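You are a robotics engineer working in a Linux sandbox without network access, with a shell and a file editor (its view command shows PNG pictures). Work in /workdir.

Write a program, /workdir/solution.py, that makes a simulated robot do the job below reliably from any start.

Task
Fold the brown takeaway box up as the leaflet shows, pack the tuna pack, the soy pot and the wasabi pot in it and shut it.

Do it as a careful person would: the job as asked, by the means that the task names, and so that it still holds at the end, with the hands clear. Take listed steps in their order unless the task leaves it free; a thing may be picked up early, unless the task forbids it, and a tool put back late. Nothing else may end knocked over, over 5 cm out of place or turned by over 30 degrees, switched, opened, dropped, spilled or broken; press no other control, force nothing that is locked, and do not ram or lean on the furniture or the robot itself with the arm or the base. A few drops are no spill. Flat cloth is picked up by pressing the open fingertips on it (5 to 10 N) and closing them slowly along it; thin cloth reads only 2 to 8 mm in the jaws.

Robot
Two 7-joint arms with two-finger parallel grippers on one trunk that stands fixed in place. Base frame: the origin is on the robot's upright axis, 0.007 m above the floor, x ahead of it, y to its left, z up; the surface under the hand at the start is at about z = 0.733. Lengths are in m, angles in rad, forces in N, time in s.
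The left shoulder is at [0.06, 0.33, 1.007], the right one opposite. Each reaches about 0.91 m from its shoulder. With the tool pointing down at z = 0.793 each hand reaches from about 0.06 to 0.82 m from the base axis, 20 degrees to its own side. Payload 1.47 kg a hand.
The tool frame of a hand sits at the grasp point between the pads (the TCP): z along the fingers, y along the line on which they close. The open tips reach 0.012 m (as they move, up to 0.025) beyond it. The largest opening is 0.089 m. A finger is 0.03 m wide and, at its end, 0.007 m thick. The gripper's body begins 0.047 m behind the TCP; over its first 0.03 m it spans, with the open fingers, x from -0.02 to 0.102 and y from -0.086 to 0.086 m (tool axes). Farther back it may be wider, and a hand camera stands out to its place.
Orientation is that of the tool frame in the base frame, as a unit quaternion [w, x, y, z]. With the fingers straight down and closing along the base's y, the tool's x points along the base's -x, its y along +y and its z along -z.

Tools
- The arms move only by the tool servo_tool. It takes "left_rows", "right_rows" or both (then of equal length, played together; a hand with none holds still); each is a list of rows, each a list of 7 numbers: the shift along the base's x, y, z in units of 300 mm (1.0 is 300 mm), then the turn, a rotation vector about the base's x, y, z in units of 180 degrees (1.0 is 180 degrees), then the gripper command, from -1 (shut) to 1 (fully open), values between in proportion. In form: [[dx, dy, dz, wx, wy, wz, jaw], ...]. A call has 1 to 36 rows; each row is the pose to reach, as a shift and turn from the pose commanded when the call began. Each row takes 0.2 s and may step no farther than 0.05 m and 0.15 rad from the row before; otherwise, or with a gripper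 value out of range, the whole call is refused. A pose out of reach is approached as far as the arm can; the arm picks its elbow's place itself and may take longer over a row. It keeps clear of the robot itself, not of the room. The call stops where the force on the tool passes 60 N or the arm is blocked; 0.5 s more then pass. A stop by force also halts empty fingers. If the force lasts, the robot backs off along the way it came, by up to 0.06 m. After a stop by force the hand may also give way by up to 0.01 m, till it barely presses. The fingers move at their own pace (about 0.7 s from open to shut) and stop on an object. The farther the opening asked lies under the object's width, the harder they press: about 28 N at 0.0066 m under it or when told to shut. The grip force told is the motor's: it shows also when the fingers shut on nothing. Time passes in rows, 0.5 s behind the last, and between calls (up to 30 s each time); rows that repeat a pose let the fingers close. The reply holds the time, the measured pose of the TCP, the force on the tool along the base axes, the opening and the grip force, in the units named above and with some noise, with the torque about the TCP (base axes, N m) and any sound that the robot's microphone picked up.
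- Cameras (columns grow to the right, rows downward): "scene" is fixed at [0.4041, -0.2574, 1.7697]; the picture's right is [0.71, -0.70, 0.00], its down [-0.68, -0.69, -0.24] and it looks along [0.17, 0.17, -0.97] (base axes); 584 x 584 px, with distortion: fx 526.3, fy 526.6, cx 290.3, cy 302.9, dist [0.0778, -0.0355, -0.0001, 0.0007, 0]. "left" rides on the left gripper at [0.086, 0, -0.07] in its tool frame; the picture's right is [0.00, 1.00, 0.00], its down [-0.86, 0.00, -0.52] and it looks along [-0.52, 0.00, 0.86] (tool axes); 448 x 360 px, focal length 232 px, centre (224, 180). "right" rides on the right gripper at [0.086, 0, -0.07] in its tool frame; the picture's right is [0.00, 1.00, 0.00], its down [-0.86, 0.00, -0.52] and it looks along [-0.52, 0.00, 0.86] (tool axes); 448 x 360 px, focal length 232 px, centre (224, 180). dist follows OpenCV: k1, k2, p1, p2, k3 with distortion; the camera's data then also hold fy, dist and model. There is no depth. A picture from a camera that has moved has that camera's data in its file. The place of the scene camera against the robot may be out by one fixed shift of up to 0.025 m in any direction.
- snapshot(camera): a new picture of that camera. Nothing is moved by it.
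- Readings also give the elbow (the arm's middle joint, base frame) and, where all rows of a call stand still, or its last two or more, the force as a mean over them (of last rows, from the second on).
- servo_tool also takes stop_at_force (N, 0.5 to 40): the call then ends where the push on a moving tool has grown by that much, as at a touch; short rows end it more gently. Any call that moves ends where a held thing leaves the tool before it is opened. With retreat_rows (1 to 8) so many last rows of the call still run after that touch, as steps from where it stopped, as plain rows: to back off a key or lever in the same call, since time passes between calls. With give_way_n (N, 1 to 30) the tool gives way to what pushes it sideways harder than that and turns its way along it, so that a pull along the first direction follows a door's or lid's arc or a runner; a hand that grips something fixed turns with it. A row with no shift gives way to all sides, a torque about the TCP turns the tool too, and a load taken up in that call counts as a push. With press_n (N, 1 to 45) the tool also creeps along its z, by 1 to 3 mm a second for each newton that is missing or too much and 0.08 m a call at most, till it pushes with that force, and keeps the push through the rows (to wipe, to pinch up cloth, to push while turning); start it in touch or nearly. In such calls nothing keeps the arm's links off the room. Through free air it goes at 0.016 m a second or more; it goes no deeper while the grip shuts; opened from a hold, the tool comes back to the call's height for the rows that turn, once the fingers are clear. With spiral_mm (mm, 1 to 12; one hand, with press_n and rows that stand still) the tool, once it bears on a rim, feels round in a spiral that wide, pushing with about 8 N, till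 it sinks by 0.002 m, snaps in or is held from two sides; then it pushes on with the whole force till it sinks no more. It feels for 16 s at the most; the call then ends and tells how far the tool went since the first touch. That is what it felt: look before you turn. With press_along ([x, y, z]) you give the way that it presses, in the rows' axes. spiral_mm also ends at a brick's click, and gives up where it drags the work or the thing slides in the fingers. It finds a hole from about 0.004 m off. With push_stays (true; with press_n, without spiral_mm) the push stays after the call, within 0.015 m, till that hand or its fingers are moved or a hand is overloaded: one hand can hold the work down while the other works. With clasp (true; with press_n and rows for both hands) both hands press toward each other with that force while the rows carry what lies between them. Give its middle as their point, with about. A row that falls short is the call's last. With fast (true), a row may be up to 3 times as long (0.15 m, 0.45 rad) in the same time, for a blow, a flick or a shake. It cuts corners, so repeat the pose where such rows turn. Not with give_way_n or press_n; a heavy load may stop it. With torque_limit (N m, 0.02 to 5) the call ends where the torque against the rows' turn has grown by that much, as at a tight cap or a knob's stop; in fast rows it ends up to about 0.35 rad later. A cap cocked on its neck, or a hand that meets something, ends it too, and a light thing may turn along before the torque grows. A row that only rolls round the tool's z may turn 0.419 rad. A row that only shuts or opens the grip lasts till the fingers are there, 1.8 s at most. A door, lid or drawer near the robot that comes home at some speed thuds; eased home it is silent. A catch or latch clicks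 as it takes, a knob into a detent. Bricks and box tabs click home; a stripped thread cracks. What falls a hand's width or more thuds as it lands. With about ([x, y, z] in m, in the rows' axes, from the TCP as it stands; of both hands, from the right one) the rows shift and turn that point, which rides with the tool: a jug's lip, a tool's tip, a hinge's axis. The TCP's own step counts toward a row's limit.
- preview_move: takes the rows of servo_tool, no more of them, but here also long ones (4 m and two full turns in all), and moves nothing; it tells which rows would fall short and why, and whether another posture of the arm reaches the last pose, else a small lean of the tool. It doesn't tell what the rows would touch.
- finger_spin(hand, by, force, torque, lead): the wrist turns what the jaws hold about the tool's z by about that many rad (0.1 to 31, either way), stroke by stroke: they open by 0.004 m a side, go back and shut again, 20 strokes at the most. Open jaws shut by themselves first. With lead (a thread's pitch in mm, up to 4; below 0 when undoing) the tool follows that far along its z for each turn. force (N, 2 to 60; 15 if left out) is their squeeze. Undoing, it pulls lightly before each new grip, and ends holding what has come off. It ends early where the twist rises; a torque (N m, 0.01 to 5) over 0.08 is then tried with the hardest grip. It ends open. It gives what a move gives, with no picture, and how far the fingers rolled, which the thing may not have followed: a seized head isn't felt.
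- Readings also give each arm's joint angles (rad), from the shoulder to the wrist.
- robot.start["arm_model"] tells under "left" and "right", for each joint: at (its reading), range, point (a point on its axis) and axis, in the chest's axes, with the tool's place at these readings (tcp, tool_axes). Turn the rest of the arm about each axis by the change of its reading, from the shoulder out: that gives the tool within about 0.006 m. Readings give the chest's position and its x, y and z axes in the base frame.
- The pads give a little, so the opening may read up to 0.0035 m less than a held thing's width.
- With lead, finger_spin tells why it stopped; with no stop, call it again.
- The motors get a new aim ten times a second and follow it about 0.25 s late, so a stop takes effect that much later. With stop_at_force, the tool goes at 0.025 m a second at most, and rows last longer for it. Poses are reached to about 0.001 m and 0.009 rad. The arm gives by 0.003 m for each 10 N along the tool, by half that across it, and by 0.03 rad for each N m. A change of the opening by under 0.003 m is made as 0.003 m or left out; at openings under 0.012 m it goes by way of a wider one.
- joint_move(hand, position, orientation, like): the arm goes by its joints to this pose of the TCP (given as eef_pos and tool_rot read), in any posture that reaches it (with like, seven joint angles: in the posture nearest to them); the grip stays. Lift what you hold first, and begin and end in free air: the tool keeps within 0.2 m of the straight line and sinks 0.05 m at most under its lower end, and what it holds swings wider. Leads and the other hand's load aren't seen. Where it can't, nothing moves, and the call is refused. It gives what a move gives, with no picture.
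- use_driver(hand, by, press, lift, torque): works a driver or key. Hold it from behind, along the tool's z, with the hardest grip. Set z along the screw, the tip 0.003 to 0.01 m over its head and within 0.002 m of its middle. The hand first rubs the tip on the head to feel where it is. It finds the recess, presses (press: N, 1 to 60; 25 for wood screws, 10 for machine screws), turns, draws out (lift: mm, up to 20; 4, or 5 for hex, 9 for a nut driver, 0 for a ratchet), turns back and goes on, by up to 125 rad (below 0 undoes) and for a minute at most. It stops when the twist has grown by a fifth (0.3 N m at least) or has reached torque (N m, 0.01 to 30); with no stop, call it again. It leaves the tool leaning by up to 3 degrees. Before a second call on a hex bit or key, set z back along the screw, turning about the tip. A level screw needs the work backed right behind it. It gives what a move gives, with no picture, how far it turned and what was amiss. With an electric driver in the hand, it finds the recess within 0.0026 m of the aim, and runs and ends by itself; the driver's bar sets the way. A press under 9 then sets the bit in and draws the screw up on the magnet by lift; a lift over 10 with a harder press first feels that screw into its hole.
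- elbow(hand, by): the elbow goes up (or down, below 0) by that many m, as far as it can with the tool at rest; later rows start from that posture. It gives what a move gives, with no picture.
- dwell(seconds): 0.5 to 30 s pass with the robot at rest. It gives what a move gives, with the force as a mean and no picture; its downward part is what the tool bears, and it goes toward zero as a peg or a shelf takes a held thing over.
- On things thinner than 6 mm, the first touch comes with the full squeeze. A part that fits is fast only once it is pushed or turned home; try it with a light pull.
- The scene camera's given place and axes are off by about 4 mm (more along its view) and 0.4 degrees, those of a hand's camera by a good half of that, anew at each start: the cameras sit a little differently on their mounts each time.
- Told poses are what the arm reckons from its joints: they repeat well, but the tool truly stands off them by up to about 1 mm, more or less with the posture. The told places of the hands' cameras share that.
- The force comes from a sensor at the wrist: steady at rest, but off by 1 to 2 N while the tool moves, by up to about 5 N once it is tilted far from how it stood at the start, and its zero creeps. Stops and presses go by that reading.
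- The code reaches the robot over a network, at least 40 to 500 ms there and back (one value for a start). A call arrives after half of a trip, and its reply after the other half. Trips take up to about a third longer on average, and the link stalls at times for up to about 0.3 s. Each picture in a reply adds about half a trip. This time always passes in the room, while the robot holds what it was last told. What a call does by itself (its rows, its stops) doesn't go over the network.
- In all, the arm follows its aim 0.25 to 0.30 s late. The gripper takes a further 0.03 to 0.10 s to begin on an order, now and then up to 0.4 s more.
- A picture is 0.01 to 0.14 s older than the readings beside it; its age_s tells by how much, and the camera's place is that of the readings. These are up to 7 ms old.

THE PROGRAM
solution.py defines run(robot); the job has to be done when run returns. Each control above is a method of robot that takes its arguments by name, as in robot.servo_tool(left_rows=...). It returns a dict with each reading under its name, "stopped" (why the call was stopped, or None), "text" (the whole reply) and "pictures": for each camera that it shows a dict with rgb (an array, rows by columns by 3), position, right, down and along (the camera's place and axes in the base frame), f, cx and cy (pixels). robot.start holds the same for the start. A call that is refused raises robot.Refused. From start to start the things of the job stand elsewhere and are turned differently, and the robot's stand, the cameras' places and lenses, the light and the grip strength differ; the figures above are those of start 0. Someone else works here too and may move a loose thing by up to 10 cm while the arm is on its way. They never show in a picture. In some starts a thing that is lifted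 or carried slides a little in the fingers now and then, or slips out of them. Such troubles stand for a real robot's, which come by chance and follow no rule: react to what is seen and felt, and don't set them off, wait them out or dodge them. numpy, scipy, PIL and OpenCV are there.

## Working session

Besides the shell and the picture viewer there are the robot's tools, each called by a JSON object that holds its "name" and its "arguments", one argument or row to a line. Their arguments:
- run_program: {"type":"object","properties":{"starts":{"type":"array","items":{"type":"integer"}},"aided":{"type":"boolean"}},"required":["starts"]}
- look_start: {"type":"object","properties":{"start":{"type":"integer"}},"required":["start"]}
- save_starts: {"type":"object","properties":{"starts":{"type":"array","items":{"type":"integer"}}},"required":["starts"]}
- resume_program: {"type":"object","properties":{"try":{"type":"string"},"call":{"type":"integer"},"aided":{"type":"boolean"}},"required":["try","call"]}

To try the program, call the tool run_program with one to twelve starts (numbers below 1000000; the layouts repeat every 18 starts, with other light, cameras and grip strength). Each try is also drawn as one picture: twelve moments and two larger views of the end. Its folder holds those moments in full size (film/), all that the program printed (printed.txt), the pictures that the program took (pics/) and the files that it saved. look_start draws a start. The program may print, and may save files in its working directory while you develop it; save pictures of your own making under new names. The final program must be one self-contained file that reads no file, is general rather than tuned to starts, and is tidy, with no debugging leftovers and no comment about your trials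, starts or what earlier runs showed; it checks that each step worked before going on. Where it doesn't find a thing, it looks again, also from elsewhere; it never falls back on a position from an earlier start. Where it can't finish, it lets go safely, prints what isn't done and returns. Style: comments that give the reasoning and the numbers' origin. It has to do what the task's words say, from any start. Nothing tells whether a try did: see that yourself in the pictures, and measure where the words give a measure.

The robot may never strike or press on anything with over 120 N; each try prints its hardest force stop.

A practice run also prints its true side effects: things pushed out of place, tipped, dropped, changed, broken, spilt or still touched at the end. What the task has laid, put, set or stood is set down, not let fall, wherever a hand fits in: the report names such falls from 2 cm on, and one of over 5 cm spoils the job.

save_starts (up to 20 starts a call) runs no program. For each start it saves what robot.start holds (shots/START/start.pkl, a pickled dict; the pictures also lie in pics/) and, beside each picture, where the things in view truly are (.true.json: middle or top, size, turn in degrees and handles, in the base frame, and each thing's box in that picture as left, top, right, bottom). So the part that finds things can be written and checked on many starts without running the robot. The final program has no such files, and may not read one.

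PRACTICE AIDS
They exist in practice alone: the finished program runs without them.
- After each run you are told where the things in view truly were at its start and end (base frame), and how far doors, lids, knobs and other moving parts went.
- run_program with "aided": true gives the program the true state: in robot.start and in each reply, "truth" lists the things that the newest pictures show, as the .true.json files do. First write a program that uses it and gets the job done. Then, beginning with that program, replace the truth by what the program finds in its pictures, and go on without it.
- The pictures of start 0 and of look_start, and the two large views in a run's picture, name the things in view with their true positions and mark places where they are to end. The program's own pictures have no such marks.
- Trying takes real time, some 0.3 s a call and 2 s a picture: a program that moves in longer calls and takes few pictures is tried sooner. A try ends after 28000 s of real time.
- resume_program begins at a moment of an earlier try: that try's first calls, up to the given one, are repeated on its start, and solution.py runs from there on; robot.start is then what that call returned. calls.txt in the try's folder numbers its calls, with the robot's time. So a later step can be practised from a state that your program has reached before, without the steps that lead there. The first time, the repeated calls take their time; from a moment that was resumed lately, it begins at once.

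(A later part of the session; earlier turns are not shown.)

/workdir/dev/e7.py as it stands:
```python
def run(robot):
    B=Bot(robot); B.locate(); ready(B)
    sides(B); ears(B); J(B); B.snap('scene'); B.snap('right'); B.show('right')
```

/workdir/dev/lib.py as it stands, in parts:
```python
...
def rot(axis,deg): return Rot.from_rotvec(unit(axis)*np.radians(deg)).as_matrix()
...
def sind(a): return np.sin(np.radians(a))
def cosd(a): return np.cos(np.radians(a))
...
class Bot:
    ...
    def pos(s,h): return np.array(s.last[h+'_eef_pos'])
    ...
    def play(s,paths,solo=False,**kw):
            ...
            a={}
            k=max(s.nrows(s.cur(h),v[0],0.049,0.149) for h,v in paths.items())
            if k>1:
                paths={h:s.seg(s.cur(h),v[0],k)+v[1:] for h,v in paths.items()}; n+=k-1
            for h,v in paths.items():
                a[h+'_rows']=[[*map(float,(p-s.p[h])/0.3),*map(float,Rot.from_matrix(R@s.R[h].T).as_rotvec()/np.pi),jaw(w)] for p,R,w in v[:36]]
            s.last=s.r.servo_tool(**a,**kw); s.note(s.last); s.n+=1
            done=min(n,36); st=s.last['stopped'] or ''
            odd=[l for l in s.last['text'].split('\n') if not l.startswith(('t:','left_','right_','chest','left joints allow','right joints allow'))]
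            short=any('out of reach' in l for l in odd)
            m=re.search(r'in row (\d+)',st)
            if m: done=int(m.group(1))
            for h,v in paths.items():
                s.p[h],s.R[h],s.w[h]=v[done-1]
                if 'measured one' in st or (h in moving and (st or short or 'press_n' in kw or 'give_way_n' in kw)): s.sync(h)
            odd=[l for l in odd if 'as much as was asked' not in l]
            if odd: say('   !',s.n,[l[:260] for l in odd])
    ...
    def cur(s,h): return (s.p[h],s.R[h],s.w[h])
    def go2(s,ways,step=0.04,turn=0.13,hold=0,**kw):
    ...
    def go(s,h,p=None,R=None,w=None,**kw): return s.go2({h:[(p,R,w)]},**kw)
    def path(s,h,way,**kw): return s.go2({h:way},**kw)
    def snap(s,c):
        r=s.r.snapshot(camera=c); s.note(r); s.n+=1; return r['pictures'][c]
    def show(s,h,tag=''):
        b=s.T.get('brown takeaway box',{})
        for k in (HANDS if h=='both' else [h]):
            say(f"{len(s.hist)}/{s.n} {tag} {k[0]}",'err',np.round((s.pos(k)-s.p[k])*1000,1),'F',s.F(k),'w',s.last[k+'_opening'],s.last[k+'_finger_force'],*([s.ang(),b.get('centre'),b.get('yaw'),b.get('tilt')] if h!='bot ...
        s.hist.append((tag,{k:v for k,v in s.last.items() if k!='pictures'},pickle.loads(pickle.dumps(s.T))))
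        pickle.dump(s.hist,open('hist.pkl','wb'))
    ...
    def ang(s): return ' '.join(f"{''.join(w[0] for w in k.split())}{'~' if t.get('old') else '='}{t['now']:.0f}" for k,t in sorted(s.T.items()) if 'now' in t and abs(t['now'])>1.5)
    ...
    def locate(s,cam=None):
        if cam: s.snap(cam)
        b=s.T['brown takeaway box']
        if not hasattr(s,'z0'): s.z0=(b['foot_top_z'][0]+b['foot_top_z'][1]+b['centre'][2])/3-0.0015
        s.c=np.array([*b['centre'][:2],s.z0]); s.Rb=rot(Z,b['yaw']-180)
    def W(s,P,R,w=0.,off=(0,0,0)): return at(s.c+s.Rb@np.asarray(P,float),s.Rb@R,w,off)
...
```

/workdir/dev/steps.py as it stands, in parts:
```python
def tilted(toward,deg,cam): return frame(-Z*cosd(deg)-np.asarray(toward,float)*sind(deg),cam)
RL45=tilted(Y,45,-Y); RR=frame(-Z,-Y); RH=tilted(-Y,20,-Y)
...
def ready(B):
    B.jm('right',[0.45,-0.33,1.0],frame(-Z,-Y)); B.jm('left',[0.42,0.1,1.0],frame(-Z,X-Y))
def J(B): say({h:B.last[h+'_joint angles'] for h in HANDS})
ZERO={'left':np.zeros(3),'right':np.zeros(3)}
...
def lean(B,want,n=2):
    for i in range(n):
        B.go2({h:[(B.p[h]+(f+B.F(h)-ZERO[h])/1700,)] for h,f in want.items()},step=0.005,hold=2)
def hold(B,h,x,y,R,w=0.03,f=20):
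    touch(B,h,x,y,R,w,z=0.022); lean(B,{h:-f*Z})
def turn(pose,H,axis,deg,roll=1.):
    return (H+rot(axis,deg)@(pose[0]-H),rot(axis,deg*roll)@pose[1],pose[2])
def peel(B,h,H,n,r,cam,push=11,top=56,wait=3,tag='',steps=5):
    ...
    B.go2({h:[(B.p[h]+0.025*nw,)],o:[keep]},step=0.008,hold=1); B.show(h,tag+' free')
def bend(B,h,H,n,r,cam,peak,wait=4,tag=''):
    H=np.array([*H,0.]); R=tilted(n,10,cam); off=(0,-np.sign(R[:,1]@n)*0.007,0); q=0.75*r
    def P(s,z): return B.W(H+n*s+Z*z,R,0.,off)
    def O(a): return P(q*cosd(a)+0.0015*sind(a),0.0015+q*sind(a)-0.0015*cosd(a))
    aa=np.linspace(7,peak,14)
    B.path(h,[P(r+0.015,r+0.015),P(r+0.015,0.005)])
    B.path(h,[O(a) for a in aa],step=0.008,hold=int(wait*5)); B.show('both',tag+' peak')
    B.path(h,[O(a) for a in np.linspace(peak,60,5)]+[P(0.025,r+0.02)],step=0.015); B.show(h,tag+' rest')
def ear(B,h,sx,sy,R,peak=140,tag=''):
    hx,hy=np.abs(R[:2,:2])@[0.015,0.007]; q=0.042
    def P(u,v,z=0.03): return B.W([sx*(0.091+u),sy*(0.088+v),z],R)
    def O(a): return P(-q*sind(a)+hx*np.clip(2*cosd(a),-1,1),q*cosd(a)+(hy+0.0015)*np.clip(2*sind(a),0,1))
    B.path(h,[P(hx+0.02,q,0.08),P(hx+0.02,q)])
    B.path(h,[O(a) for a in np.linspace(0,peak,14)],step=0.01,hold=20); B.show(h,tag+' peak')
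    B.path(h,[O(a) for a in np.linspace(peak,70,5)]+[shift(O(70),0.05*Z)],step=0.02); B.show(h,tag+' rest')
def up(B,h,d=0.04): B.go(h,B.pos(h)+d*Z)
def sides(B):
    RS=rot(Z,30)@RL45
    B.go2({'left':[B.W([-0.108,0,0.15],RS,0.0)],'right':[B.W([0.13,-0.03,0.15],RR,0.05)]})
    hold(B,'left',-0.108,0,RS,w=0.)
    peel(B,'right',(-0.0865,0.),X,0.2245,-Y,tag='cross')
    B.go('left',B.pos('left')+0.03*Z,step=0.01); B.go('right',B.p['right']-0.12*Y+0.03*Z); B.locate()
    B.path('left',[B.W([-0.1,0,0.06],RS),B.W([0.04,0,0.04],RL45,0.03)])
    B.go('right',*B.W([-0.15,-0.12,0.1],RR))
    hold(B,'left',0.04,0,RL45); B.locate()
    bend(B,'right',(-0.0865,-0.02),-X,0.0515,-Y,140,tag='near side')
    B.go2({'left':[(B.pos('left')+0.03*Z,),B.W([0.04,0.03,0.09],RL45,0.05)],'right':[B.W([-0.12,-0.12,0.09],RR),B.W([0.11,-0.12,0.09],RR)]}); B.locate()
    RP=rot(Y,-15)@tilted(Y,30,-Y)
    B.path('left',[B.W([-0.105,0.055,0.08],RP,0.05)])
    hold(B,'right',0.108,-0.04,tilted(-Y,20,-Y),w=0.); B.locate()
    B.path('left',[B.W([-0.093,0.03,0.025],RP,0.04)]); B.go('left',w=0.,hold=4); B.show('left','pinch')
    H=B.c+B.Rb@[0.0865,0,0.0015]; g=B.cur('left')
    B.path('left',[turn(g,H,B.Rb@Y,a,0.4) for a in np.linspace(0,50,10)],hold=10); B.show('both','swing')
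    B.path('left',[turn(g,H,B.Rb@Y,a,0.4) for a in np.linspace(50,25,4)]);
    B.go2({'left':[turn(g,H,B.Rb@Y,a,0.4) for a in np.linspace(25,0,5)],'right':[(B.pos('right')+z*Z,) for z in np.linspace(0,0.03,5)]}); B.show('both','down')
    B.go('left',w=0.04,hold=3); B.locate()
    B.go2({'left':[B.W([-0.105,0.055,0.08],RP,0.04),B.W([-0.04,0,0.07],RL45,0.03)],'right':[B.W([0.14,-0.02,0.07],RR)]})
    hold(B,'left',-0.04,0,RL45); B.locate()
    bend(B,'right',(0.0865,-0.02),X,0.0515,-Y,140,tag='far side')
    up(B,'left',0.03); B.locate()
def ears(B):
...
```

```bash
cd /workdir && python3 - <<'E'
s=open('dev/steps.py').read()
a=s.index('def bend'); b=s.index('def ear(')
s=s[:a]+'''def bend(B,h,H,n,r,cam,peak,wait=4,tag='',tilt=15):
    H=np.array([*H,0.]); R=tilted(n,tilt,cam); off=(0,-np.sign(R[:,1]@n)*0.007,0); z0=0.014*sind(tilt)+0.0007
    def P(s,z): return B.W(H+n*s+Z*z,R,0.,off)
    def O(a):
        q=np.interp(a,[15,50],[r-0.008,r-0.013])
        return P(q*cosd(a)+0.0015*sind(a),max(z0,0.0015+q*sind(a)-0.0015*cosd(a)))
    B.path(h,[P(r+0.015,r+0.015),P(r+0.012,z0+0.003)])
    B.path(h,[P(r+0.01,z0),O(0)],step=0.005); B.show('both',tag+' in')
    for a in (15,30,50): B.path(h,[O(a)],step=0.005); B.show(h,tag+' %d'%a)
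    B.path(h,[O(a) for a in np.linspace(50,peak,10)],step=0.008,hold=int(wait*5)); B.show('both',tag+' peak')
    B.path(h,[O(a) for a in np.linspace(peak,60,5)]+[P(0.025,r+0.02)],step=0.015); B.show(h,tag+' rest')
'''+s[b:]
s=s.replace("peel(B,'right',(-0.0865,0.),X,0.2245,-Y,tag='cross')","peel(B,'right',(-0.0865,0.),X,0.2245,-Y,tag='cross',top=44,steps=3,push=12,wait=2)")
open('dev/steps.py','w').write(s)
E
cat dev/lib.py dev/steps.py dev/e7.py > solution.py
```

```text
(no output)
```

{"name": "run_program", "arguments": {
  "starts": [64],
  "aided": true
}}

```text
start 64: the program ran to its end; ended at 193 s after 87 calls; force stops 0; side effects: takeaway is still touched; picture: runs/026_start64/film.png
truly, at the start (base frame, m): brown takeaway box middle [0.492, -0.196, 0.746], turned -180.0 degrees; tuna pack middle [0.492, 0.07, 0.759], turned 14.0 degrees; brown takeaway box inside top [0.492, -0.198, 0.747], turned -180.0 degrees; soy pot middle [0.476, 0.136, 0.759], turned 14.0 degrees; wasabi pot middle [0.459, 0.204, 0.759], turned 14.0 degrees; brown takeaway box back wall middle [0.493, -0.314, 0.746], turned to 0.0 degrees (shut 90.0, open 0.0); brown takeaway box left back ear middle [0.605, -0.313, 0.746], turned to 0.1 degrees (shut 90.0, open 0.0); brown takeaway box right back ear middle [0.381, -0.313, 0.746], turned to 0.1 degrees (shut 90.0, open 0.0); brown takeaway box left side middle [0.605, -0.196, 0.746], turned to 0.0 degrees (shut 90.0, open 0.0); brown takeaway box right side middle [0.38, -0.196, 0.746], turned to 0.0 degrees (shut 90.0, open 0.0); brown takeaway box lid middle [0.493, -0.426, 0.746], turned to -0.0 degrees (shut 90.0, open 0.0); grinder nut middle [0.461, 0.352, 0.902], turned -87.0 degrees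; brown takeaway box left lid wing middle [0.595, -0.429, 0.746], turned to 0.0 degrees (shut 90.0, open 0.0); brown takeaway box right lid wing middle [0.391, -0.429, 0.746], turned to 0.0 degrees (shut 90.0, open 0.0); grinder head middle [0.461, 0.352, 0.873], turned -87.0 degrees; brown takeaway box front wall middle [0.492, -0.079, 0.746], turned to 0.1 degrees (shut 90.0, open 0.0)
truly, at the end (base frame, m): brown takeaway box middle [0.498, -0.196, 0.746], turned -179.0 degrees; tuna pack middle [0.492, 0.07, 0.759], turned 14.0 degrees; brown takeaway box inside top [0.498, -0.198, 0.747], turned -179.0 degrees; soy pot middle [0.476, 0.136, 0.759], turned 14.0 degrees; wasabi pot middle [0.459, 0.204, 0.759], turned 14.0 degrees; brown takeaway box right front ear middle [0.429, -0.103, 0.779], turned to 77.9 degrees (shut 90.0, open 0.0); brown takeaway box back wall middle [0.5, -0.314, 0.746], turned to 0.0 degrees (shut 90.0, open 0.0); brown takeaway box left back ear middle [0.568, -0.29, 0.779], turned to 76.7 degrees (shut 90.0, open 0.0); brown takeaway box right back ear middle [0.431, -0.292, 0.779], turned to 76.4 degrees (shut 90.0, open 0.0); brown takeaway box left side middle [0.593, -0.195, 0.77], turned to 71.3 degrees (shut 90.0, open 0.0); brown takeaway box right side middle [0.403, -0.198, 0.77], turned to 70.3 degrees (shut 90.0, open 0.0); brown takeaway box front wall middle [0.496, -0.079, 0.746], turned to 0.4 degrees (shut 90.0, open 0.0); brown takeaway box wall top middle [0.496, -0.05, 0.746], turned to -0.1 degrees (shut 90.0, open 0.0); brown takeaway box inner wall middle [0.495, -0.022, 0.746], turned to -0.0 degrees (shut 90.0, open 0.0); brown takeaway box left front ear middle [0.564, -0.1, 0.779], turned to 77.0 degrees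 (shut 90.0, open 0.0); brown takeaway box lid middle [0.502, -0.426, 0.746], turned to 0.0 degrees (shut 90.0, open 0.0)
truly, parts that move: brown takeaway box back wall turns from 90 (shut) to 0 (open) degrees: 0 at the start, 0 to 8.2 on the way, 0 at the end; brown takeaway box left back ear turns from 90 (shut) to 0 (open) degrees: 0.1 at the start, 0.1 to 134.1 on the way, 76.7 at the end; brown takeaway box right back ear turns from 90 (shut) to 0 (open) degrees: 0.1 at the start, 0.1 to 133.9 on the way, 76.4 at the end; brown takeaway box left side turns from 90 (shut) to 0 (open) degrees: 0 at the start, -0.4 to 133.3 on the way, 71.3 at the end; brown takeaway box right side turns from 90 (shut) to 0 (open) degrees: 0 at the start, 0 to 128.7 on the way, 70.3 at the end; brown takeaway box lid turns from 90 (shut) to 0 (open) degrees: -0 at the start, -0 to -0 on the way, 0 at the end; brown takeaway box left lid wing turns from 90 (shut) to 0 (open) degrees: 0 at the start, 0 to 29.8 on the way, 13 at the end; brown takeaway box right lid wing turns from 90 (shut) to 0 (open) degrees: 0 at the start, 0 to 1.6 on the way, 1.4 at the end
```

```bash
cd /workdir && ./L
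```

```text
runs/026_start64
0/13 cross push l err [ 0.1 -9.  27.6] F [-6.1  1.6 20.8] w 0.0 18.5
0/13 cross push r err [ 6.3 -0.6  2.7] F [11.2  0.3 -0.4] w 0.0827 5.7  [0.492, -0.196, 0.746] -180.0 0
cross 15:1.4/10.2 29:1.5/9.5 44:-0.5/-0.1
1/16 cross top l err [ 0.7 -9.1 27.4] F [-5.   0.7 19.6] w 0.0 17.6
1/16 cross top r err [-0.   0.   0.4] F [-0.4  0.1  0.1] w 0.0804 0.0 rlw=2 rs=4 [0.493, -0.196, 0.751] -180.0 3
2/17 cross held r err [ 0.1 -0.2  0.2] F [-0.1  0.1 -0.1] w 0.0804 0.1 rlw=2 rs=4 [0.493, -0.196, 0.751] -180.0 3
3/19 cross free r err [ 0.1 -0.4 -0.4] F [-0.2 -0.1 -0.1] w 0.0804 0.0 rlw~2 rs=4 [0.493, -0.196, 0.75] -180.0 3
4/29 near side in l err [ 1.7 -3.2 14.2] F [-0.1  0.5 16.7] w 0.03 0.5
4/29 near side in r err [-4.4 -0.6 -1.5] F [-9.   0.9  2.5] w 0.0 19.2 rs=8 [0.493, -0.196, 0.746] -180.0 0
5/30 near side 15 r err [-3.9 -0.5 -2. ] F [-6.8 -0.6  0.7] w 0.0 19.2 rs=16 [0.493, -0.196, 0.746] -180.0 0
6/31 near side 30 r err [-5.6 -0.8 -1.8] F [-11.7   0.6   2.5] w 0.0 20.0 rs=27 [0.493, -0.196, 0.746] -180.0 0
7/32 near side 50 r err [-5.5 -1.1 -1.8] F [-12.   -0.3   3.7] w 0.0 19.3 rs=41 [0.498, -0.196, 0.746] -179.0 0
8/33 near side peak l err [ 3.7 -2.7 14.1] F [ 1.1  0.3 16.1] w 0.03 0.9
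8/33 near side peak r err [-2.2  0.1 -0.2] F [-4.  -0.4  1.7] w 0.0 19.0 rs=129 [0.498, -0.196, 0.746] -179.0 0
9/34 near side rest r err [ 0.3 -0.2  0.3] F [-0.2  0.   0.1] w 0.0 19.5 rs=73 [0.498, -0.196, 0.746] -179.0 0
10/42 pinch l err [-0.5  0.6  0. ] F [ 1.2 -0.6  0.2] w 0.0032 20.9 rs=74 [0.498, -0.196, 0.746] -179.0 0
11/43 swing l err [-11.4  -1.7   6.7] F [-13.8   8.2  11.1] w 0.0043 21.8
11/43 swing r err [ 7.5 -2.6 12.4] F [ 4.  -2.  14.6] w 0.0 18.2 bw=4 llw=30 ls=49 rbe=2 rs=49 [0.536, -0.198, 0.811] 179.0 49
12/45 down l err [-0.3 -0.3  0.8] F [-0.1  0.4  4.6] w 0.0028 21.5
12/45 down r err [ 0.4  0.2 -0.4] F [-0.1  0.   0. ] w 0.0 19.5 llw=13 ls=24 rs=75 [0.498, -0.196, 0.746] -179.0 0
13/53 far side in l err [ 1.5 -3.2 13.1] F [-1.2  0.7 17.2] w 0.0304 1.5
13/53 far side in r err [ 3.6 -0.2  3.5] F [6.9 0.2 1.8] w 0.0 19.3 llw=13 ls=29 rs=73 [0.498, -0.196, 0.746] -179.0 0
14/54 far side 15 r err [ 1.7 -0.3  1.3] F [4.6 0.  0.1] w 0.0 19.4 llw=13 ls=36 rs=73 [0.498, -0.196, 0.746] -179.0 0
15/55 far side 30 r err [ 1.  -0.3 -0.4] F [ 3.5  0.1 -2.1] w 0.0 19.7 llw=13 ls=47 rs=73 [0.498, -0.196, 0.746] -179.0 0
16/56 far side 50 r err [ 0.9 -0.1 -1.3] F [ 3.4 -0.1 -2.5] w 0.0 19.9 llw=13 ls=62 rs=73 [0.498, -0.196, 0.746] -179.0 0
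17/57 far side peak l err [ 1.3 -3.2 13.2] F [-1.2  0.3 16.7] w 0.03 1.0
17/57 far side peak r err [ 1.4 -0.2  2.3] F [ 2.8 -0.6  2.3] w 0.0 19.4 llw=13 ls=133 rs=73 [0.498, -0.196, 0.746] -179.0 0
18/58 far side rest r err [-0.9 -0.4 -0.4] F [-0.2 -0.1 -0.5] w 0.0 19.3 llw=13 ls=76 rs=73 [0.498, -0.196, 0.746] -179.0 0
19/65 back ear peak r err [-0.7 -0.   0.4] F [-0.6 -0.4  0.4] w 0.0 19.5 lbe=134 llw=13 ls=71 rs=73 [0.498, -0.196, 0.746] -179.0 0
20/66 back ear rest r err [-0.9 -0.5 -0.1] F [ 0.  -0.2  0. ] w 0.0 19.6 lbe=77 llw=13 ls=71 rs=73 [0.498, -0.196, 0.746] -179.0 0
21/68 back ear peak r err [-0.  -0.7 -0. ] F [ 0.1 -0.5  0. ] w 0.0 19.4 lbe=77 llw~13 ls=71 rbe=134 rs=69 [0.498, -0.196, 0.746] -179.0 0
22/69 back ear rest r err [-0.8 -0.8  0.4] F [-0.1  0.   0. ] w 0.0 19.4 lbe=77 llw~13 ls=71 rbe=76 rs=69 [0.498, -0.196, 0.746] -179.0 0
23/80 front ear peak l err [-0.5  1.   0.1] F [0.  0.3 0.3] w 0.0 18.9 lbe=77 lfe=134 llw~13 ls=71 rbe=76 rs=69 [0.498, -0.196, 0.746] -179.0 0
24/81 front ear rest l err [-0.8  0.8 -0.4] F [0.  0.1 0.3] w 0.0 19.8 lbe=77 lfe=77 llw~13 ls=71 rbe=76 rs=69 [0.498, -0.196, 0.746] -179.0 0
25/84 front ear peak l err [-0.1  0.7 -0.5] F [0.8 0.3 0.7] w 0.0 19.0 lbe=77 lfe=77 llw~13 ls=71 rbe=76 rfe=136 rs=71 [0.498, -0.196, 0.746] -179.0 0
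26/85 front ear rest l err [-0.5  0.9 -0. ] F [ 0.1 -0.3  0.3] w 0.0 20.3 lbe=77 lfe=77 llw~13 ls=71 rbe=76 rfe=78 rs=70 [0.498, -0.196, 0.746] -179.0 0
{'left': [0.157, 0.44, 0.689, 1.986, -0.244, 0.695, 0.977], 'right': [-0.065, 0.293, 0.159, 2.334, 0.583, 0.564, 1.136]}
27/87  r err [ 3.5 -0.3  9.1] F [-2.4  0.  17.3] w 0.062 5.1 lbe=77 lfe=77 llw~13 ls=71 rbe=76 rfe=78 rs=70 [0.498, -0.196, 0.746] -179.0 0
```

```bash
cd /workdir
python3 - <<'E'
s=open('dev/steps.py').read()
s=s.replace("q=np.interp(a,[15,50],[r-0.008,r-0.013])","q=np.interp(a,[40,90],[r-0.0075,r-0.013])")
s=s.replace("    for a in (15,30,50): B.path(h,[O(a)],step=0.005); B.show(h,tag+' %d'%a)\n    B.path(h,[O(a) for a in np.linspace(50,peak,10)]","    B.path(h,[O(a) for a in (10,20,30,40,50)],step=0.005); B.show(h,tag+' 50')\n    B.path(h,[O(a) for a in np.linspace(60,peak,10)]")
s=s.replace("-Y,140,tag","-Y,158,tag")
s=s.replace('''def turn(pose,H,axis,deg,roll=1.):
    return (H+rot(axis,deg)@(pose[0]-H),rot(axis,deg*roll)@pose[1],pose[2])''','''def turn(pose,H,axis,deg,roll=1.,K=None):
    K=pose[0] if K is None else K
    return (H+rot(axis,deg)@(K-H)+rot(axis,deg*roll)@(pose[0]-K),rot(axis,deg*roll)@pose[1],pose[2])''')
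s=s.replace("g=B.cur('left')\n","g=B.cur('left'); K=B.c+B.Rb@[-0.0865,0,0.0015]\n").replace("a,0.4)","a,0.4,K)")
s+='''def front_set(B):
    up(B,'right'); B.locate()
    B.go2({'left':[B.W([-0.02,0.128,0.1],RL45),B.W([-0.02,0.128,0.04],RL45)],'right':[B.W([0,-0.07,0.09],RH,0.05),B.W([-0.09,-0.07,0.09],RH,0.05)]})
    hold(B,'left',-0.02,0.135,RL45,w=0.); B.locate()
    B.go('right',*B.W([-0.0865,-0.05,0.025],RH,0.05)); B.go('right',w=0.,hold=4); B.show('right','pinch')
    H=B.c+B.Rb@[0,0.0915,0.0015]; g=B.cur('right')
    B.path('right',[turn(g,H,-B.Rb@X,a) for a in np.linspace(0,38,8)],hold=10); B.show('both','swing'); B.snap('scene')
    B.path('right',[turn(g,H,-B.Rb@X,a) for a in np.linspace(38,15,4)]);
    B.go2({'right':[turn(g,H,-B.Rb@X,a) for a in np.linspace(15,0,5)],'left':[(B.pos('left')+z*Z,) for z in np.linspace(0,0.04,5)]}); B.show('both','down')
    B.go('right',w=0.05,hold=3); B.locate()
    B.path('right',[B.W([-0.09,-0.07,0.09],RH,0.05),B.W([0,-0.04,0.09],RH,0.06)])
    hold(B,'right',0,-0.04,RH,w=0.06); B.locate(); B.show('right','front set')
'''
open('dev/steps.py','w').write(s)
E
cat > dev/e7.py <<'E'
def run(robot):
    B=Bot(robot); B.locate(); ready(B)
    sides(B); ears(B); front_set(B); J(B); B.snap('left'); B.show('right')
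E
cat dev/lib.py dev/steps.py dev/e7.py > solution.py
```

```text
(no output)
```

{"name": "run_program", "arguments": {
  "starts": [64],
  "aided": true
}}

```text
start 64: the program ran to its end; ended at 224 s after 100 calls; force stops 1, the hardest at 60 N; side effects: takeaway is still touched; picture: runs/027_start64/film.png
truly, at the start (base frame, m): brown takeaway box middle [0.492, -0.196, 0.746], turned -180.0 degrees; tuna pack middle [0.492, 0.07, 0.759], turned 14.0 degrees; brown takeaway box inside top [0.492, -0.198, 0.747], turned -180.0 degrees; soy pot middle [0.476, 0.136, 0.759], turned 14.0 degrees; wasabi pot middle [0.459, 0.204, 0.759], turned 14.0 degrees; brown takeaway box back wall middle [0.493, -0.314, 0.746], turned to 0.0 degrees (shut 90.0, open 0.0); brown takeaway box left back ear middle [0.605, -0.313, 0.746], turned to 0.1 degrees (shut 90.0, open 0.0); brown takeaway box right back ear middle [0.381, -0.313, 0.746], turned to 0.1 degrees (shut 90.0, open 0.0); brown takeaway box left side middle [0.605, -0.196, 0.746], turned to 0.0 degrees (shut 90.0, open 0.0); brown takeaway box right side middle [0.38, -0.196, 0.746], turned to 0.0 degrees (shut 90.0, open 0.0); brown takeaway box lid middle [0.493, -0.426, 0.746], turned to -0.0 degrees (shut 90.0, open 0.0); grinder nut middle [0.461, 0.352, 0.902], turned -87.0 degrees; brown takeaway box left lid wing middle [0.595, -0.429, 0.746], turned to 0.0 degrees (shut 90.0, open 0.0); brown takeaway box right lid wing middle [0.391, -0.429, 0.746], turned to 0.0 degrees (shut 90.0, open 0.0); grinder head middle [0.461, 0.352, 0.873], turned -87.0 degrees; brown takeaway box front wall middle [0.492, -0.079, 0.746], turned to 0.1 degrees (shut 90.0, open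 0.0)
truly, at the end (base frame, m): brown takeaway box middle [0.504, -0.189, 0.746], turned -175.0 degrees; tuna pack middle [0.492, 0.07, 0.759], turned 14.0 degrees; brown takeaway box inside top [0.504, -0.191, 0.747], turned -175.0 degrees; soy pot middle [0.476, 0.136, 0.759], turned 14.0 degrees; wasabi pot middle [0.459, 0.204, 0.759], turned 14.0 degrees; brown takeaway box inner wall middle [0.489, -0.017, 0.764], turned to 0.3 degrees (shut 90.0, open 0.0); brown takeaway box wall top middle [0.492, -0.045, 0.757], turned to 1.1 degrees (shut 90.0, open 0.0); brown takeaway box back wall middle [0.514, -0.306, 0.746], turned to 0.0 degrees (shut 90.0, open 0.0); brown takeaway box front wall middle [0.494, -0.073, 0.751], turned to 11.9 degrees (shut 90.0, open 0.0); brown takeaway box left back ear middle [0.578, -0.278, 0.778], turned to 77.4 degrees (shut 90.0, open 0.0); brown takeaway box right front ear middle [0.437, -0.101, 0.773], turned to 79.3 degrees (shut 90.0, open 0.0); brown takeaway box right side middle [0.416, -0.197, 0.771], turned to 87.2 degrees (shut 90.0, open 0.0); brown takeaway box left side middle [0.597, -0.182, 0.771], turned to 75.3 degrees (shut 90.0, open 0.0); brown takeaway box left front ear middle [0.561, -0.09, 0.778], turned to 78.3 degrees (shut 90.0, open 0.0); brown takeaway box lid middle [0.523, -0.418, 0.746], turned to -0.0 degrees (shut 90.0, open 0.0); order tray middle [0.476, 0.136, 0.748], turned 14.0 degrees
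truly, parts that move: brown takeaway box back wall turns from 90 (shut) to 0 (open) degrees: 0 at the start, -2.9 to 12.8 on the way, 0 at the end; brown takeaway box left back ear turns from 90 (shut) to 0 (open) degrees: 0.1 at the start, -14.4 to 135.6 on the way, 77.4 at the end; brown takeaway box right back ear turns from 90 (shut) to 0 (open) degrees: 0.1 at the start, -52.8 to 0.3 on the way, -3.8 at the end; brown takeaway box left side turns from 90 (shut) to 0 (open) degrees: 0 at the start, -0.4 to 141.5 on the way, 75.3 at the end; brown takeaway box right side turns from 90 (shut) to 0 (open) degrees: 0 at the start, 0 to 153.1 on the way, 87.2 at the end; brown takeaway box lid turns from 90 (shut) to 0 (open) degrees: -0 at the start, -0 to -0 on the way, -0 at the end; brown takeaway box left lid wing turns from 90 (shut) to 0 (open) degrees: 0 at the start, 0 to 4.3 on the way, 1.3 at the end; brown takeaway box right lid wing turns from 90 (shut) to 0 (open) degrees: 0 at the start, 0 to 1.6 on the way, 1.4 at the end
```

```bash
cd /workdir && ./L . 170
```

```text
runs/027_start64
0/13 cross push l err [ 0.4 -8.4 27.6] F [-5.9  3.4 22.7] w 0.0 18.3
0/13 cross push r err [6.  0.1 2.9] F [11.7  0.3 -0.4] w 0.0827 6.0  [0.491, -0.196, 0.746] -180.0 0
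cross 15:1.2/9.8 29:1.6/10.4 44:-0.1/-0.1
1/16 cross top l err [ 0.7 -8.9 27.4] F [-5.1  2.1 21.6] w 0.0 18.6
1/16 cross top r err [ 0.3 -0.5 -0.2] F [-0.2  0.2 -0.2] w 0.0804 0.0 rlw=2 rs=3 [0.492, -0.196, 0.751] -180.0 3
2/17 cross held r err [ 0.2 -0.5 -0.2] F [ 0.   0.2 -0.4] w 0.0804 0.1 rlw=2 rs=3 [0.492, -0.196, 0.751] -180.0 3
3/19 cross free r err [0.8 0.1 0.3] F [-0.1  0.  -0.2] w 0.0804 0.2 rlw~2 rs=3 [0.492, -0.196, 0.75] -180.0 3
4/29 near side in l err [ 2.2 -3.2 14.3] F [-0.3  0.3 16.2] w 0.03 0.9
4/29 near side in r err [-3.9 -0.3 -1.8] F [-11.1  -1.    7.6] w 0.0 19.3 rs=8 [0.492, -0.196, 0.746] -180.0 0
5/30 near side 50 r err [-4.6 -0.4 -2.1] F [-10.9  -0.1   4. ] w 0.0 19.6 rs=45 [0.492, -0.197, 0.746] -180.0 0
6/31 near side peak l err [ 2.5 -3.1 14.3] F [ 0.   0.3 16.1] w 0.03 1.0
6/31 near side peak r err [-0.4  0.8  1.3] F [-5.6 -0.9  9.1] w 0.0 19.4 rbe=-53 rfe=-53 rs=153 [0.492, -0.196, 0.746] -180.0 0
7/32 near side rest r err [ 0.4  0.3 -0.2] F [-0.1 -0.2  0. ] w 0.0 19.2 rbe=-25 rfe=-25 rs=87 [0.492, -0.196, 0.746] -180.0 0
8/40 pinch l err [0.2 0.3 1.1] F [ 2.6 -0.9  1.2] w 0.0032 21.4 rbe=-25 rfe=-25 rs=74 [0.492, -0.197, 0.747] -180.0 1
9/41 swing l err [-4.3  1.5  0.1] F [-4.4  5.  -0.8] w 0.0032 21.2
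9/41 swing r err [ 4.9  0.6 14.8] F [-2.5  0.5 22.8] w 0.0 17.8 bw=13 llw=4 ls=40 rbe=-25 rfe=-25 rs=49 [0.521, -0.195, 0.815] 180.0 47
10/43 down l err [-0.5 -0.7  1.9] F [-1.3  1.6  3.6] w 0.0032 20.9
10/43 down r err [-0.7  0.  -0. ] F [ 0.  -0.1  0. ] w 0.0 19.5 ls=18 rbe=-25 rfe=-24 rs=75 [0.491, -0.198, 0.747] 180.0 1
11/51 far side in l err [ 2.2 -3.7 13.3] F [-0.8  1.5 19.1] w 0.03 0.8
11/51 far side in r err [5.7 0.4 5.3] F [9.9 0.9 2.1] w 0.0 19.3 ls=25 rbe=-25 rfe=-24 rs=79 [0.491, -0.198, 0.746] 180.0 0
12/52 far side 50 r err [ 0.8  0.2 -0.4] F [ 3.2  0.4 -2.7] w 0.0 19.7 ls=60 rbe=-25 rfe=-24 rs=79 [0.491, -0.199, 0.746] 180.0 0
13/53 far side peak l err [ 1.9 -3.7 13.3] F [-0.6  1.3 18.7] w 0.03 1.0
13/53 far side peak r err [4.5 0.8 7.2] F [ 5.  -0.2  8.2] w 0.0 19.8 lbe=-14 lfe=-14 ls=142 rbe=-25 rfe=-24 rs=79 [0.491, -0.199, 0.746] 180.0 0
14/54 far side rest r err [-0.9  0.2  0.1] F [-0.4 -0.3 -0.1] w 0.0 19.7 ls=81 rbe=-25 rfe=-24 rs=79 [0.491, -0.199, 0.746] 180.0 0
15/61 back ear peak r err [-1.2  0.1  0.4] F [-0.3 -0.5 -0.1] w 0.0 19.7 lbe=136 ls=76 rbe=-25 rfe=-24 rs=79 [0.491, -0.199, 0.746] 180.0 0
16/62 back ear rest r err [-1.2  0.2  0.8] F [-0.3 -0.3  0. ] w 0.0 19.6 lbe=78 ls=76 rbe~-25 rfe=-24 rs=79 [0.491, -0.199, 0.746] 180.0 0
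   ! 63 ['stops so far: 1, the hardest at 60 N', 'stopped in row 7 (right hand): the force on the tool passed its limit at 60 N (the readings are from after the stop); th
   ! 64 ['stops so far: 1, the hardest at 60 N']
17/64 back ear peak r err [ 0.5  0.2 -0.1] F [ 0.  -0.2 -0.2] w 0.0 19.7 lbe=77 ls=76 rbe=-4 rfe=-24 rs=132 [0.502, -0.189, 0.746] -175.0 0
   ! 65 ['stops so far: 1, the hardest at 60 N']
18/65 back ear rest r err [0.2 0.5 0.9] F [-0.2 -0.5 -0.4] w 0.0 19.7 lbe=77 ls=76 rbe=-4 rfe=-24 rs=132 [0.502, -0.188, 0.746] -175.0 0
   ! 66 ['stops so far: 1, the hardest at 60 N']
   ! 67 ['stops so far: 1, the hardest at 60 N']
   ! 68 ['stops so far: 1, the hardest at 60 N']
   ! 69 ['stops so far: 1, the hardest at 60 N']
   ! 70 ['stops so far: 1, the hardest at 60 N']
   ! 71 ['stops so far: 1, the hardest at 60 N']
   ! 72 ['stops so far: 1, the hardest at 60 N']
   ! 73 ['stops so far: 1, the hardest at 60 N']
   ! 74 ['stops so far: 1, the hardest at 60 N']
   ! 75 ['stops so far: 1, the hardest at 60 N']
19/75 front ear peak l err [-0.4  0.3 -0.7] F [-0.3  0.6  0.5] w 0.0 20.0 lbe=77 lfe=137 ls=75 rbe=-4 rfe=-24 rs=87 [0.503, -0.188, 0.746] -175.0 0
   ! 76 ['stops so far: 1, the hardest at 60 N']
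20/76 front ear rest l err [0.1 0.2 0.1] F [0.3 0.  0. ] w 0.0 19.6 lbe=77 lfe=79 ls=75 rbe=-4 rfe=-24 rs=87 [0.503, -0.188, 0.746] -175.0 0
   ! 77 ['stops so far: 1, the hardest at 60 N']
   ! 78 ['stops so far: 1, the hardest at 60 N']
   ! 79 ['stops so far: 1, the hardest at 60 N']
21/79 front ear peak l err [ 0.4  0.7 -0.4] F [0.6 0.4 0.3] w 0.0 19.4 lbe=77 lfe=79 ls=75 rbe=-4 rfe=138 rs=81 [0.503, -0.188, 0.746] -175.0 0
   ! 80 ['stops so far: 1, the hardest at 60 N']
22/80 front ear rest l err [-0.1  0.7 -0.4] F [ 0.3 -0.1  0.1] w 0.0 19.0 lbe=77 lfe=79 ls=75 rbe=-4 rfe=80 rs=81 [0.503, -0.188, 0.746] -175.0 0
   ! 82 ['stops so far: 1, the hardest at 60 N']
   ! 83 ['stops so far: 1, the hardest at 60 N']
   ! 84 ['stops so far: 1, the hardest at 60 N']
   ! 85 ['stops so far: 1, the hardest at 60 N']
   ! 86 ['stops so far: 1, the hardest at 60 N']
   ! 87 ['stops so far: 1, the hardest at 60 N']
   ! 88 ['stops so far: 1, the hardest at 60 N']
   ! 89 ['stops so far: 1, the hardest at 60 N']
23/89 pinch r err [-0.7  0.   0. ] F [-0.1  0.6  0. ] w 0.0028 20.9 lbe=77 lfe=79 ls~75 rbe=-4 rfe=80 rs=90 [0.502, -0.189, 0.746] -175.0 0
   ! 90 ['stops so far: 1, the hardest at 60 N']
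24/90 swing l err [ 2.2 -3.4 11. ] F [ 0.6 -1.2 18.2] w 0.0 17.8
24/90 swing r err [-1.6 -4.3 -0.2] F [-4.5 -7.8  2.8] w 0.0032 21.3 bw=-3 fw=29 lbe=77 lfe=78 ls=75 rbe=-4 rfe=82 rs=89 wt=6 [0.5, -0.172, 0.803] -175.0 35
   ! 92 ['stops so far: 1, the hardest at 60 N']
   ! 93 ['stops so far: 1, the hardest at 60 N']
25/93 down l err [ 0.  -0.1  0.2] F [0.3 0.  0.2] w 0.0 19.9
25/93 down r err [0.5 0.3 0.4] F [-0.2  0.8  2.1] w 0.0028 21.2 fw=12 lbe=77 lfe=78 ls~75 rbe=-4 rfe=79 rs=90 [0.504, -0.189, 0.746] -175.0 0
   ! 94 ['stops so far: 1, the hardest at 60 N']
   ! 95 ['stops so far: 1, the hardest at 60 N']
   ! 96 ['stops so far: 1, the hardest at 60 N']
   ! 97 ['stops so far: 1, the hardest at 60 N']
   ! 98 ['stops so far: 1, the hardest at 60 N']
   ! 99 ['stops so far: 1, the hardest at 60 N']
26/99 front set r err [ 3.4 -0.6  9.3] F [-1.9 -0.8 17.1] w 0.0624 5.3 fw=12 lbe=77 lfe=78 ls=75 rbe=-4 rfe=79 rs=87 [0.504, -0.189, 0.746] -175.0 0
{'left': [-0.588, 0.942, 1.087, 2.286, -0.693, 0.061, -0.642], 'right': [-0.014, 0.326, 0.119, 2.276, 0.553, 0.604, 1.117]}
27/100  r err [ 3.4 -0.6  9.3] F [-1.9 -0.8 17.1] w 0.0624 5.3 fw=12 lbe=77 lfe=78 ls=75 rbe=-4 rfe=79 rs=87 [0.504, -0.189, 0.746] -175.0 0
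```

```bash
cd /workdir && sed -i 's/-Y,158,tag/-Y,140,tag/' dev/steps.py && sed -i "s/l.startswith(('t:',/l.startswith(('t:','stops so far',/" dev/lib.py && cat dev/lib.py dev/steps.py dev/e7.py > solution.py
```

```text
(no output)
```

{"name": "run_program", "arguments": {
  "starts": [1],
  "aided": true
}}

```text
start 1: the program ran to its end; ended at 244 s after 101 calls; force stops 0; side effects: takeaway is still touched; picture: runs/028_start1/film.png
truly, at the start (base frame, m): brown takeaway box middle [0.523, -0.13, 0.746], turned 177.0 degrees; tuna pack middle [0.501, 0.191, 0.758], turned 39.0 degrees; brown takeaway box inside top [0.523, -0.132, 0.747], turned 177.0 degrees; soy pot middle [0.457, 0.244, 0.759], turned 39.0 degrees; wasabi pot middle [0.412, 0.3, 0.759], turned 39.0 degrees; grinder nut middle [0.415, 0.442, 0.911], turned -87.0 degrees; grinder head middle [0.415, 0.442, 0.88], turned -87.0 degrees; brown takeaway box right side middle [0.411, -0.125, 0.746], turned to 0.0 degrees (shut 90.0, open 0.0); grinder barrel middle [0.415, 0.442, 0.816], turned -87.0 degrees; brown takeaway box right back ear middle [0.406, -0.241, 0.746], turned to 0.1 degrees (shut 90.0, open 0.0); brown takeaway box back wall middle [0.518, -0.247, 0.746], turned to 0.0 degrees (shut 90.0, open 0.0); brown takeaway box right front ear middle [0.417, -0.007, 0.746], turned to -0.0 degrees (shut 90.0, open 0.0); order tray middle [0.457, 0.244, 0.748], turned 39.0 degrees; brown takeaway box front wall middle [0.529, -0.013, 0.746], turned to 0.1 degrees (shut 90.0, open 0.0); grinder foot middle [0.415, 0.442, 0.828], turned -87.0 degrees; brown takeaway box wall top middle [0.531, 0.016, 0.746], turned to 0.0 degrees (shut 90.0,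 open 0.0)
truly, at the end (base frame, m): brown takeaway box middle [0.526, -0.13, 0.746], turned 178.0 degrees; tuna pack middle [0.501, 0.191, 0.758], turned 39.0 degrees; brown takeaway box inside top [0.526, -0.132, 0.747], turned 178.0 degrees; soy pot middle [0.457, 0.244, 0.759], turned 39.0 degrees; brown takeaway box inner wall middle [0.532, 0.043, 0.762], turned to 1.3 degrees (shut 90.0, open 0.0); brown takeaway box wall top middle [0.531, 0.015, 0.756], turned to 1.2 degrees (shut 90.0, open 0.0); brown takeaway box back wall middle [0.521, -0.247, 0.746], turned to 0.0 degrees (shut 90.0, open 0.0); brown takeaway box front wall middle [0.53, -0.013, 0.751], turned to 10.1 degrees (shut 90.0, open 0.0); brown takeaway box right back ear middle [0.457, -0.222, 0.777], turned to 77.8 degrees (shut 90.0, open 0.0); brown takeaway box right front ear middle [0.464, -0.034, 0.778], turned to 78.3 degrees (shut 90.0, open 0.0); brown takeaway box left back ear middle [0.59, -0.227, 0.779], turned to 77.5 degrees (shut 90.0, open 0.0); brown takeaway box right side middle [0.433, -0.127, 0.771], turned to 76.1 degrees (shut 90.0, open 0.0); brown takeaway box left side middle [0.62, -0.134, 0.77], turned to 72.2 degrees (shut 90.0, open 0.0); brown takeaway box left front ear middle [0.596, -0.038, 0.779], turned to 77.5 degrees (shut 90.0, open 0.0); brown takeaway box lid middle [0.517, -0.359, 0.746], turned to -0.0 degrees (shut 90.0, open 0.0); brown takeaway box right lid wing middle [0.415, -0.359, 0.746], turned to 1.3 degrees (shut 90.0, open 0.0)
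truly, parts that move: brown takeaway box right side turns from 90 (shut) to 0 (open) degrees: 0 at the start, 0 to 132.6 on the way, 76.1 at the end; brown takeaway box right back ear turns from 90 (shut) to 0 (open) degrees: 0.1 at the start, 0.1 to 136 on the way, 77.8 at the end; brown takeaway box back wall turns from 90 (shut) to 0 (open) degrees: 0 at the start, -2.9 to 13.7 on the way, 0 at the end; brown takeaway box right front ear turns from 90 (shut) to 0 (open) degrees: -0 at the start, -0.3 to 135.9 on the way, 78.3 at the end; brown takeaway box front wall turns from 90 (shut) to 0 (open) degrees: 0.1 at the start, -0.3 to 28.4 on the way, 10.1 at the end; brown takeaway box wall top turns from 90 (shut) to 0 (open) degrees: 0 at the start, 0 to 6.1 on the way, 1.2 at the end; brown takeaway box right lid wing turns from 90 (shut) to 0 (open) degrees: 0 at the start, 0 to 1.4 on the way, 1.3 at the end; brown takeaway box lid turns from 90 (shut) to 0 (open) degrees: -0 at the start, -0 to -0 on the way, -0 at the end
```

```bash
cd /workdir && ./L . 170 | grep -v ' l err'
```

```text
runs/028_start1
0/13 cross push r err [ 6.2 -0.9  3.1] F [12.   0.1 -0.2] w 0.0823 6.7  [0.523, -0.13, 0.747] 177.0 0
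cross 15:1.3/9.8 29:1.8/10.1 44:2.2/10.0
1/16 cross top r err [ 5.6 -0.5  4.8] F [ 8.7 -1.1  5.3] w 0.0823 6.4 bw=14 fw=2 ls=11 rs=41 [0.501, -0.129, 0.803] 178.0 41
2/17 cross held r err [ 5.8 -0.5  5.9] F [ 9.  -1.9  5.9] w 0.0823 6.7 bw=14 fw=2 ls=11 rs=41 [0.5, -0.129, 0.804] 178.0 42
3/19 cross free r err [0.7 0.5 0. ] F [-0.3  0.   0. ] w 0.08 0.0 fw=2 rs=10 [0.522, -0.13, 0.758] 177.0 8
4/29 near side in r err [-4.9  0.7 -1.6] F [-11.2   0.    4.9] w 0.0 21.3 rs=16 [0.526, -0.13, 0.746] 177.0 0
5/30 near side 50 r err [-1.9  0.3 -1.4] F [-5.9  0.3 -0.4] w 0.0 21.9 rs=54 [0.527, -0.13, 0.746] 178.0 0
6/31 near side peak r err [0.6 0.4 0.9] F [-2.4  1.2  3.3] w 0.0 21.2 rs=133 [0.527, -0.13, 0.746] 178.0 0
7/32 near side rest r err [0.2 0.2 0. ] F [-0.3  0.3 -0.5] w 0.0 21.8 rs=76 [0.527, -0.13, 0.746] 178.0 0
9/41 swing r err [ 4.7  1.4 15.6] F [-1.9 -0.2 22.4] w 0.0 22.2 bw=4 llw=14 ls=39 rbe=2 rs=49 [0.553, -0.13, 0.816] 178.0 47
10/43 down r err [-0.2  0.2  0. ] F [-0.1  0.3 -0.2] w 0.0 21.2 ls=18 rs=75 [0.524, -0.13, 0.746] 178.0 0
11/51 far side in r err [ 6.  -0.3  6. ] F [10.6  1.3  2.7] w 0.0 21.9 ls=25 rs=75 [0.525, -0.131, 0.746] 178.0 0
12/52 far side 50 r err [ 1.4 -0.3 -0.1] F [ 3.6  0.2 -2.3] w 0.0 22.0 ls=60 rs=75 [0.525, -0.131, 0.746] 178.0 0
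13/53 far side peak r err [ 2.4 -0.1  3.3] F [ 2.4 -0.4  3.1] w 0.0 21.7 ls=132 rs=75 [0.525, -0.131, 0.746] 178.0 0
14/54 far side rest r err [-0.5  0.7  0.7] F [ 0.2 -0.1  0. ] w 0.0 21.4 ls=75 rs=75 [0.525, -0.131, 0.746] 178.0 0
15/61 back ear peak r err [-0.6  0.8 -0.1] F [-0.5 -0.2  0.2] w 0.0 21.5 lbe=136 ls=71 rs=75 [0.525, -0.131, 0.746] 178.0 0
16/62 back ear rest r err [-0.3  0.6 -0.1] F [-0.3  0.3 -0.2] w 0.0 21.9 lbe=78 ls=71 rs=75 [0.525, -0.131, 0.746] 178.0 0
17/64 back ear peak r err [-0.2  0.7 -0.5] F [ 0.4 -0.4  0.2] w 0.0 22.0 lbe=78 ls=71 rbe=136 rs=73 [0.525, -0.131, 0.746] 178.0 0
18/65 back ear rest r err [-0.  -0.   0.2] F [ 0.1  0.1 -0.2] w 0.0 21.8 lbe=78 ls=71 rbe=78 rs=73 [0.525, -0.131, 0.746] 178.0 0
23/90 pinch r err [-0.6  0.2  0.2] F [0.9 2.5 0.2] w 0.0027 25.3 lbe=78 lfe=78 ls=72 rbe=78 rfe=79 rs=90 [0.524, -0.13, 0.746] 178.0 0
24/91 swing r err [-2.8 -4.9 -0.3] F [-6.8 -7.6  3.6] w 0.0032 25.5 bw=-3 fw=28 lbe=78 lfe=78 ls=72 rbe=78 rfe=82 rs=88 wt=6 [0.524, -0.113, 0.803] 178.0 34
25/94 down r err [ 0.5 -0.3  1.2] F [-0.1  0.2  2.9] w 0.0027 24.6 fw=10 lbe=78 lfe=78 ls=72 rbe=78 rfe=78 rs=90 [0.525, -0.13, 0.747] 178.0 1
26/100 front set r err [3.8 0.5 9.1] F [-0.7  0.2 17. ] w 0.0615 5.1 fw=10 lbe=78 lfe=78 ls=72 rbe=78 rfe=78 rs=76 [0.526, -0.13, 0.746] 178.0 0
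{'left': [0.48, 0.41, -0.098, 2.107, 1.288, 0.799, -2.246], 'right': [-0.168, 0.389, 0.403, 2.248, 0.403, 0.48, 1.45]}
27/101  r err [3.8 0.5 9.1] F [-0.7  0.2 17. ] w 0.0615 5.1 fw=10 lbe=78 lfe=78 ls=72 rbe=78 rfe=78 rs=76 [0.526, -0.13, 0.746] 178.0 0
```

```bash
cd /workdir && cat > dev/e10.py <<'E'
def ang2(B): return ' '.join(w for w in B.ang().split())
def run(robot):
    B=Bot(robot); B.locate()
    ZERO['right']=np.zeros(3); lean(B,{'right':-20*Z})
    R=tilted(Y,15,X); off=(0,-np.sign(R[:,1]@Y)*0.007,0)
    def P(s,z): return B.W([0,0.0915+s,z],R,0.,off)
    def O(a):
        q=np.interp(a,[10,60],[0.098,0.092]); return P(q*cosd(a)+0.0015*sind(a),max(0.005,0.0015+q*sind(a)-0.0015*cosd(a)))
    B.path('left',[P(0.12,0.1),P(0.12,0.008)])
    for a in (0,15,30,50,70,80,90):
        B.path('left',[O(max(0,a-8)),O(a)],step=0.006); B.show('left','fw %d'%a)
    for a in (10,20,35,50,70,90,105):
        B.path('left',[P(-0.042*sind(a)+0.0015*cosd(a),0.0535+0.04*cosd(a))],step=0.005); B.show('left','top %d'%a)
    B.go('left',hold=20); B.snap('right'); B.snap('left')
    B.path('left',[P(0,0.09),P(0.07,0.09)],step=0.015); B.show('left','rest'); B.snap('right')
E
cat dev/lib.py dev/steps.py dev/e10.py > solution.py
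```

```text
(no output)
```

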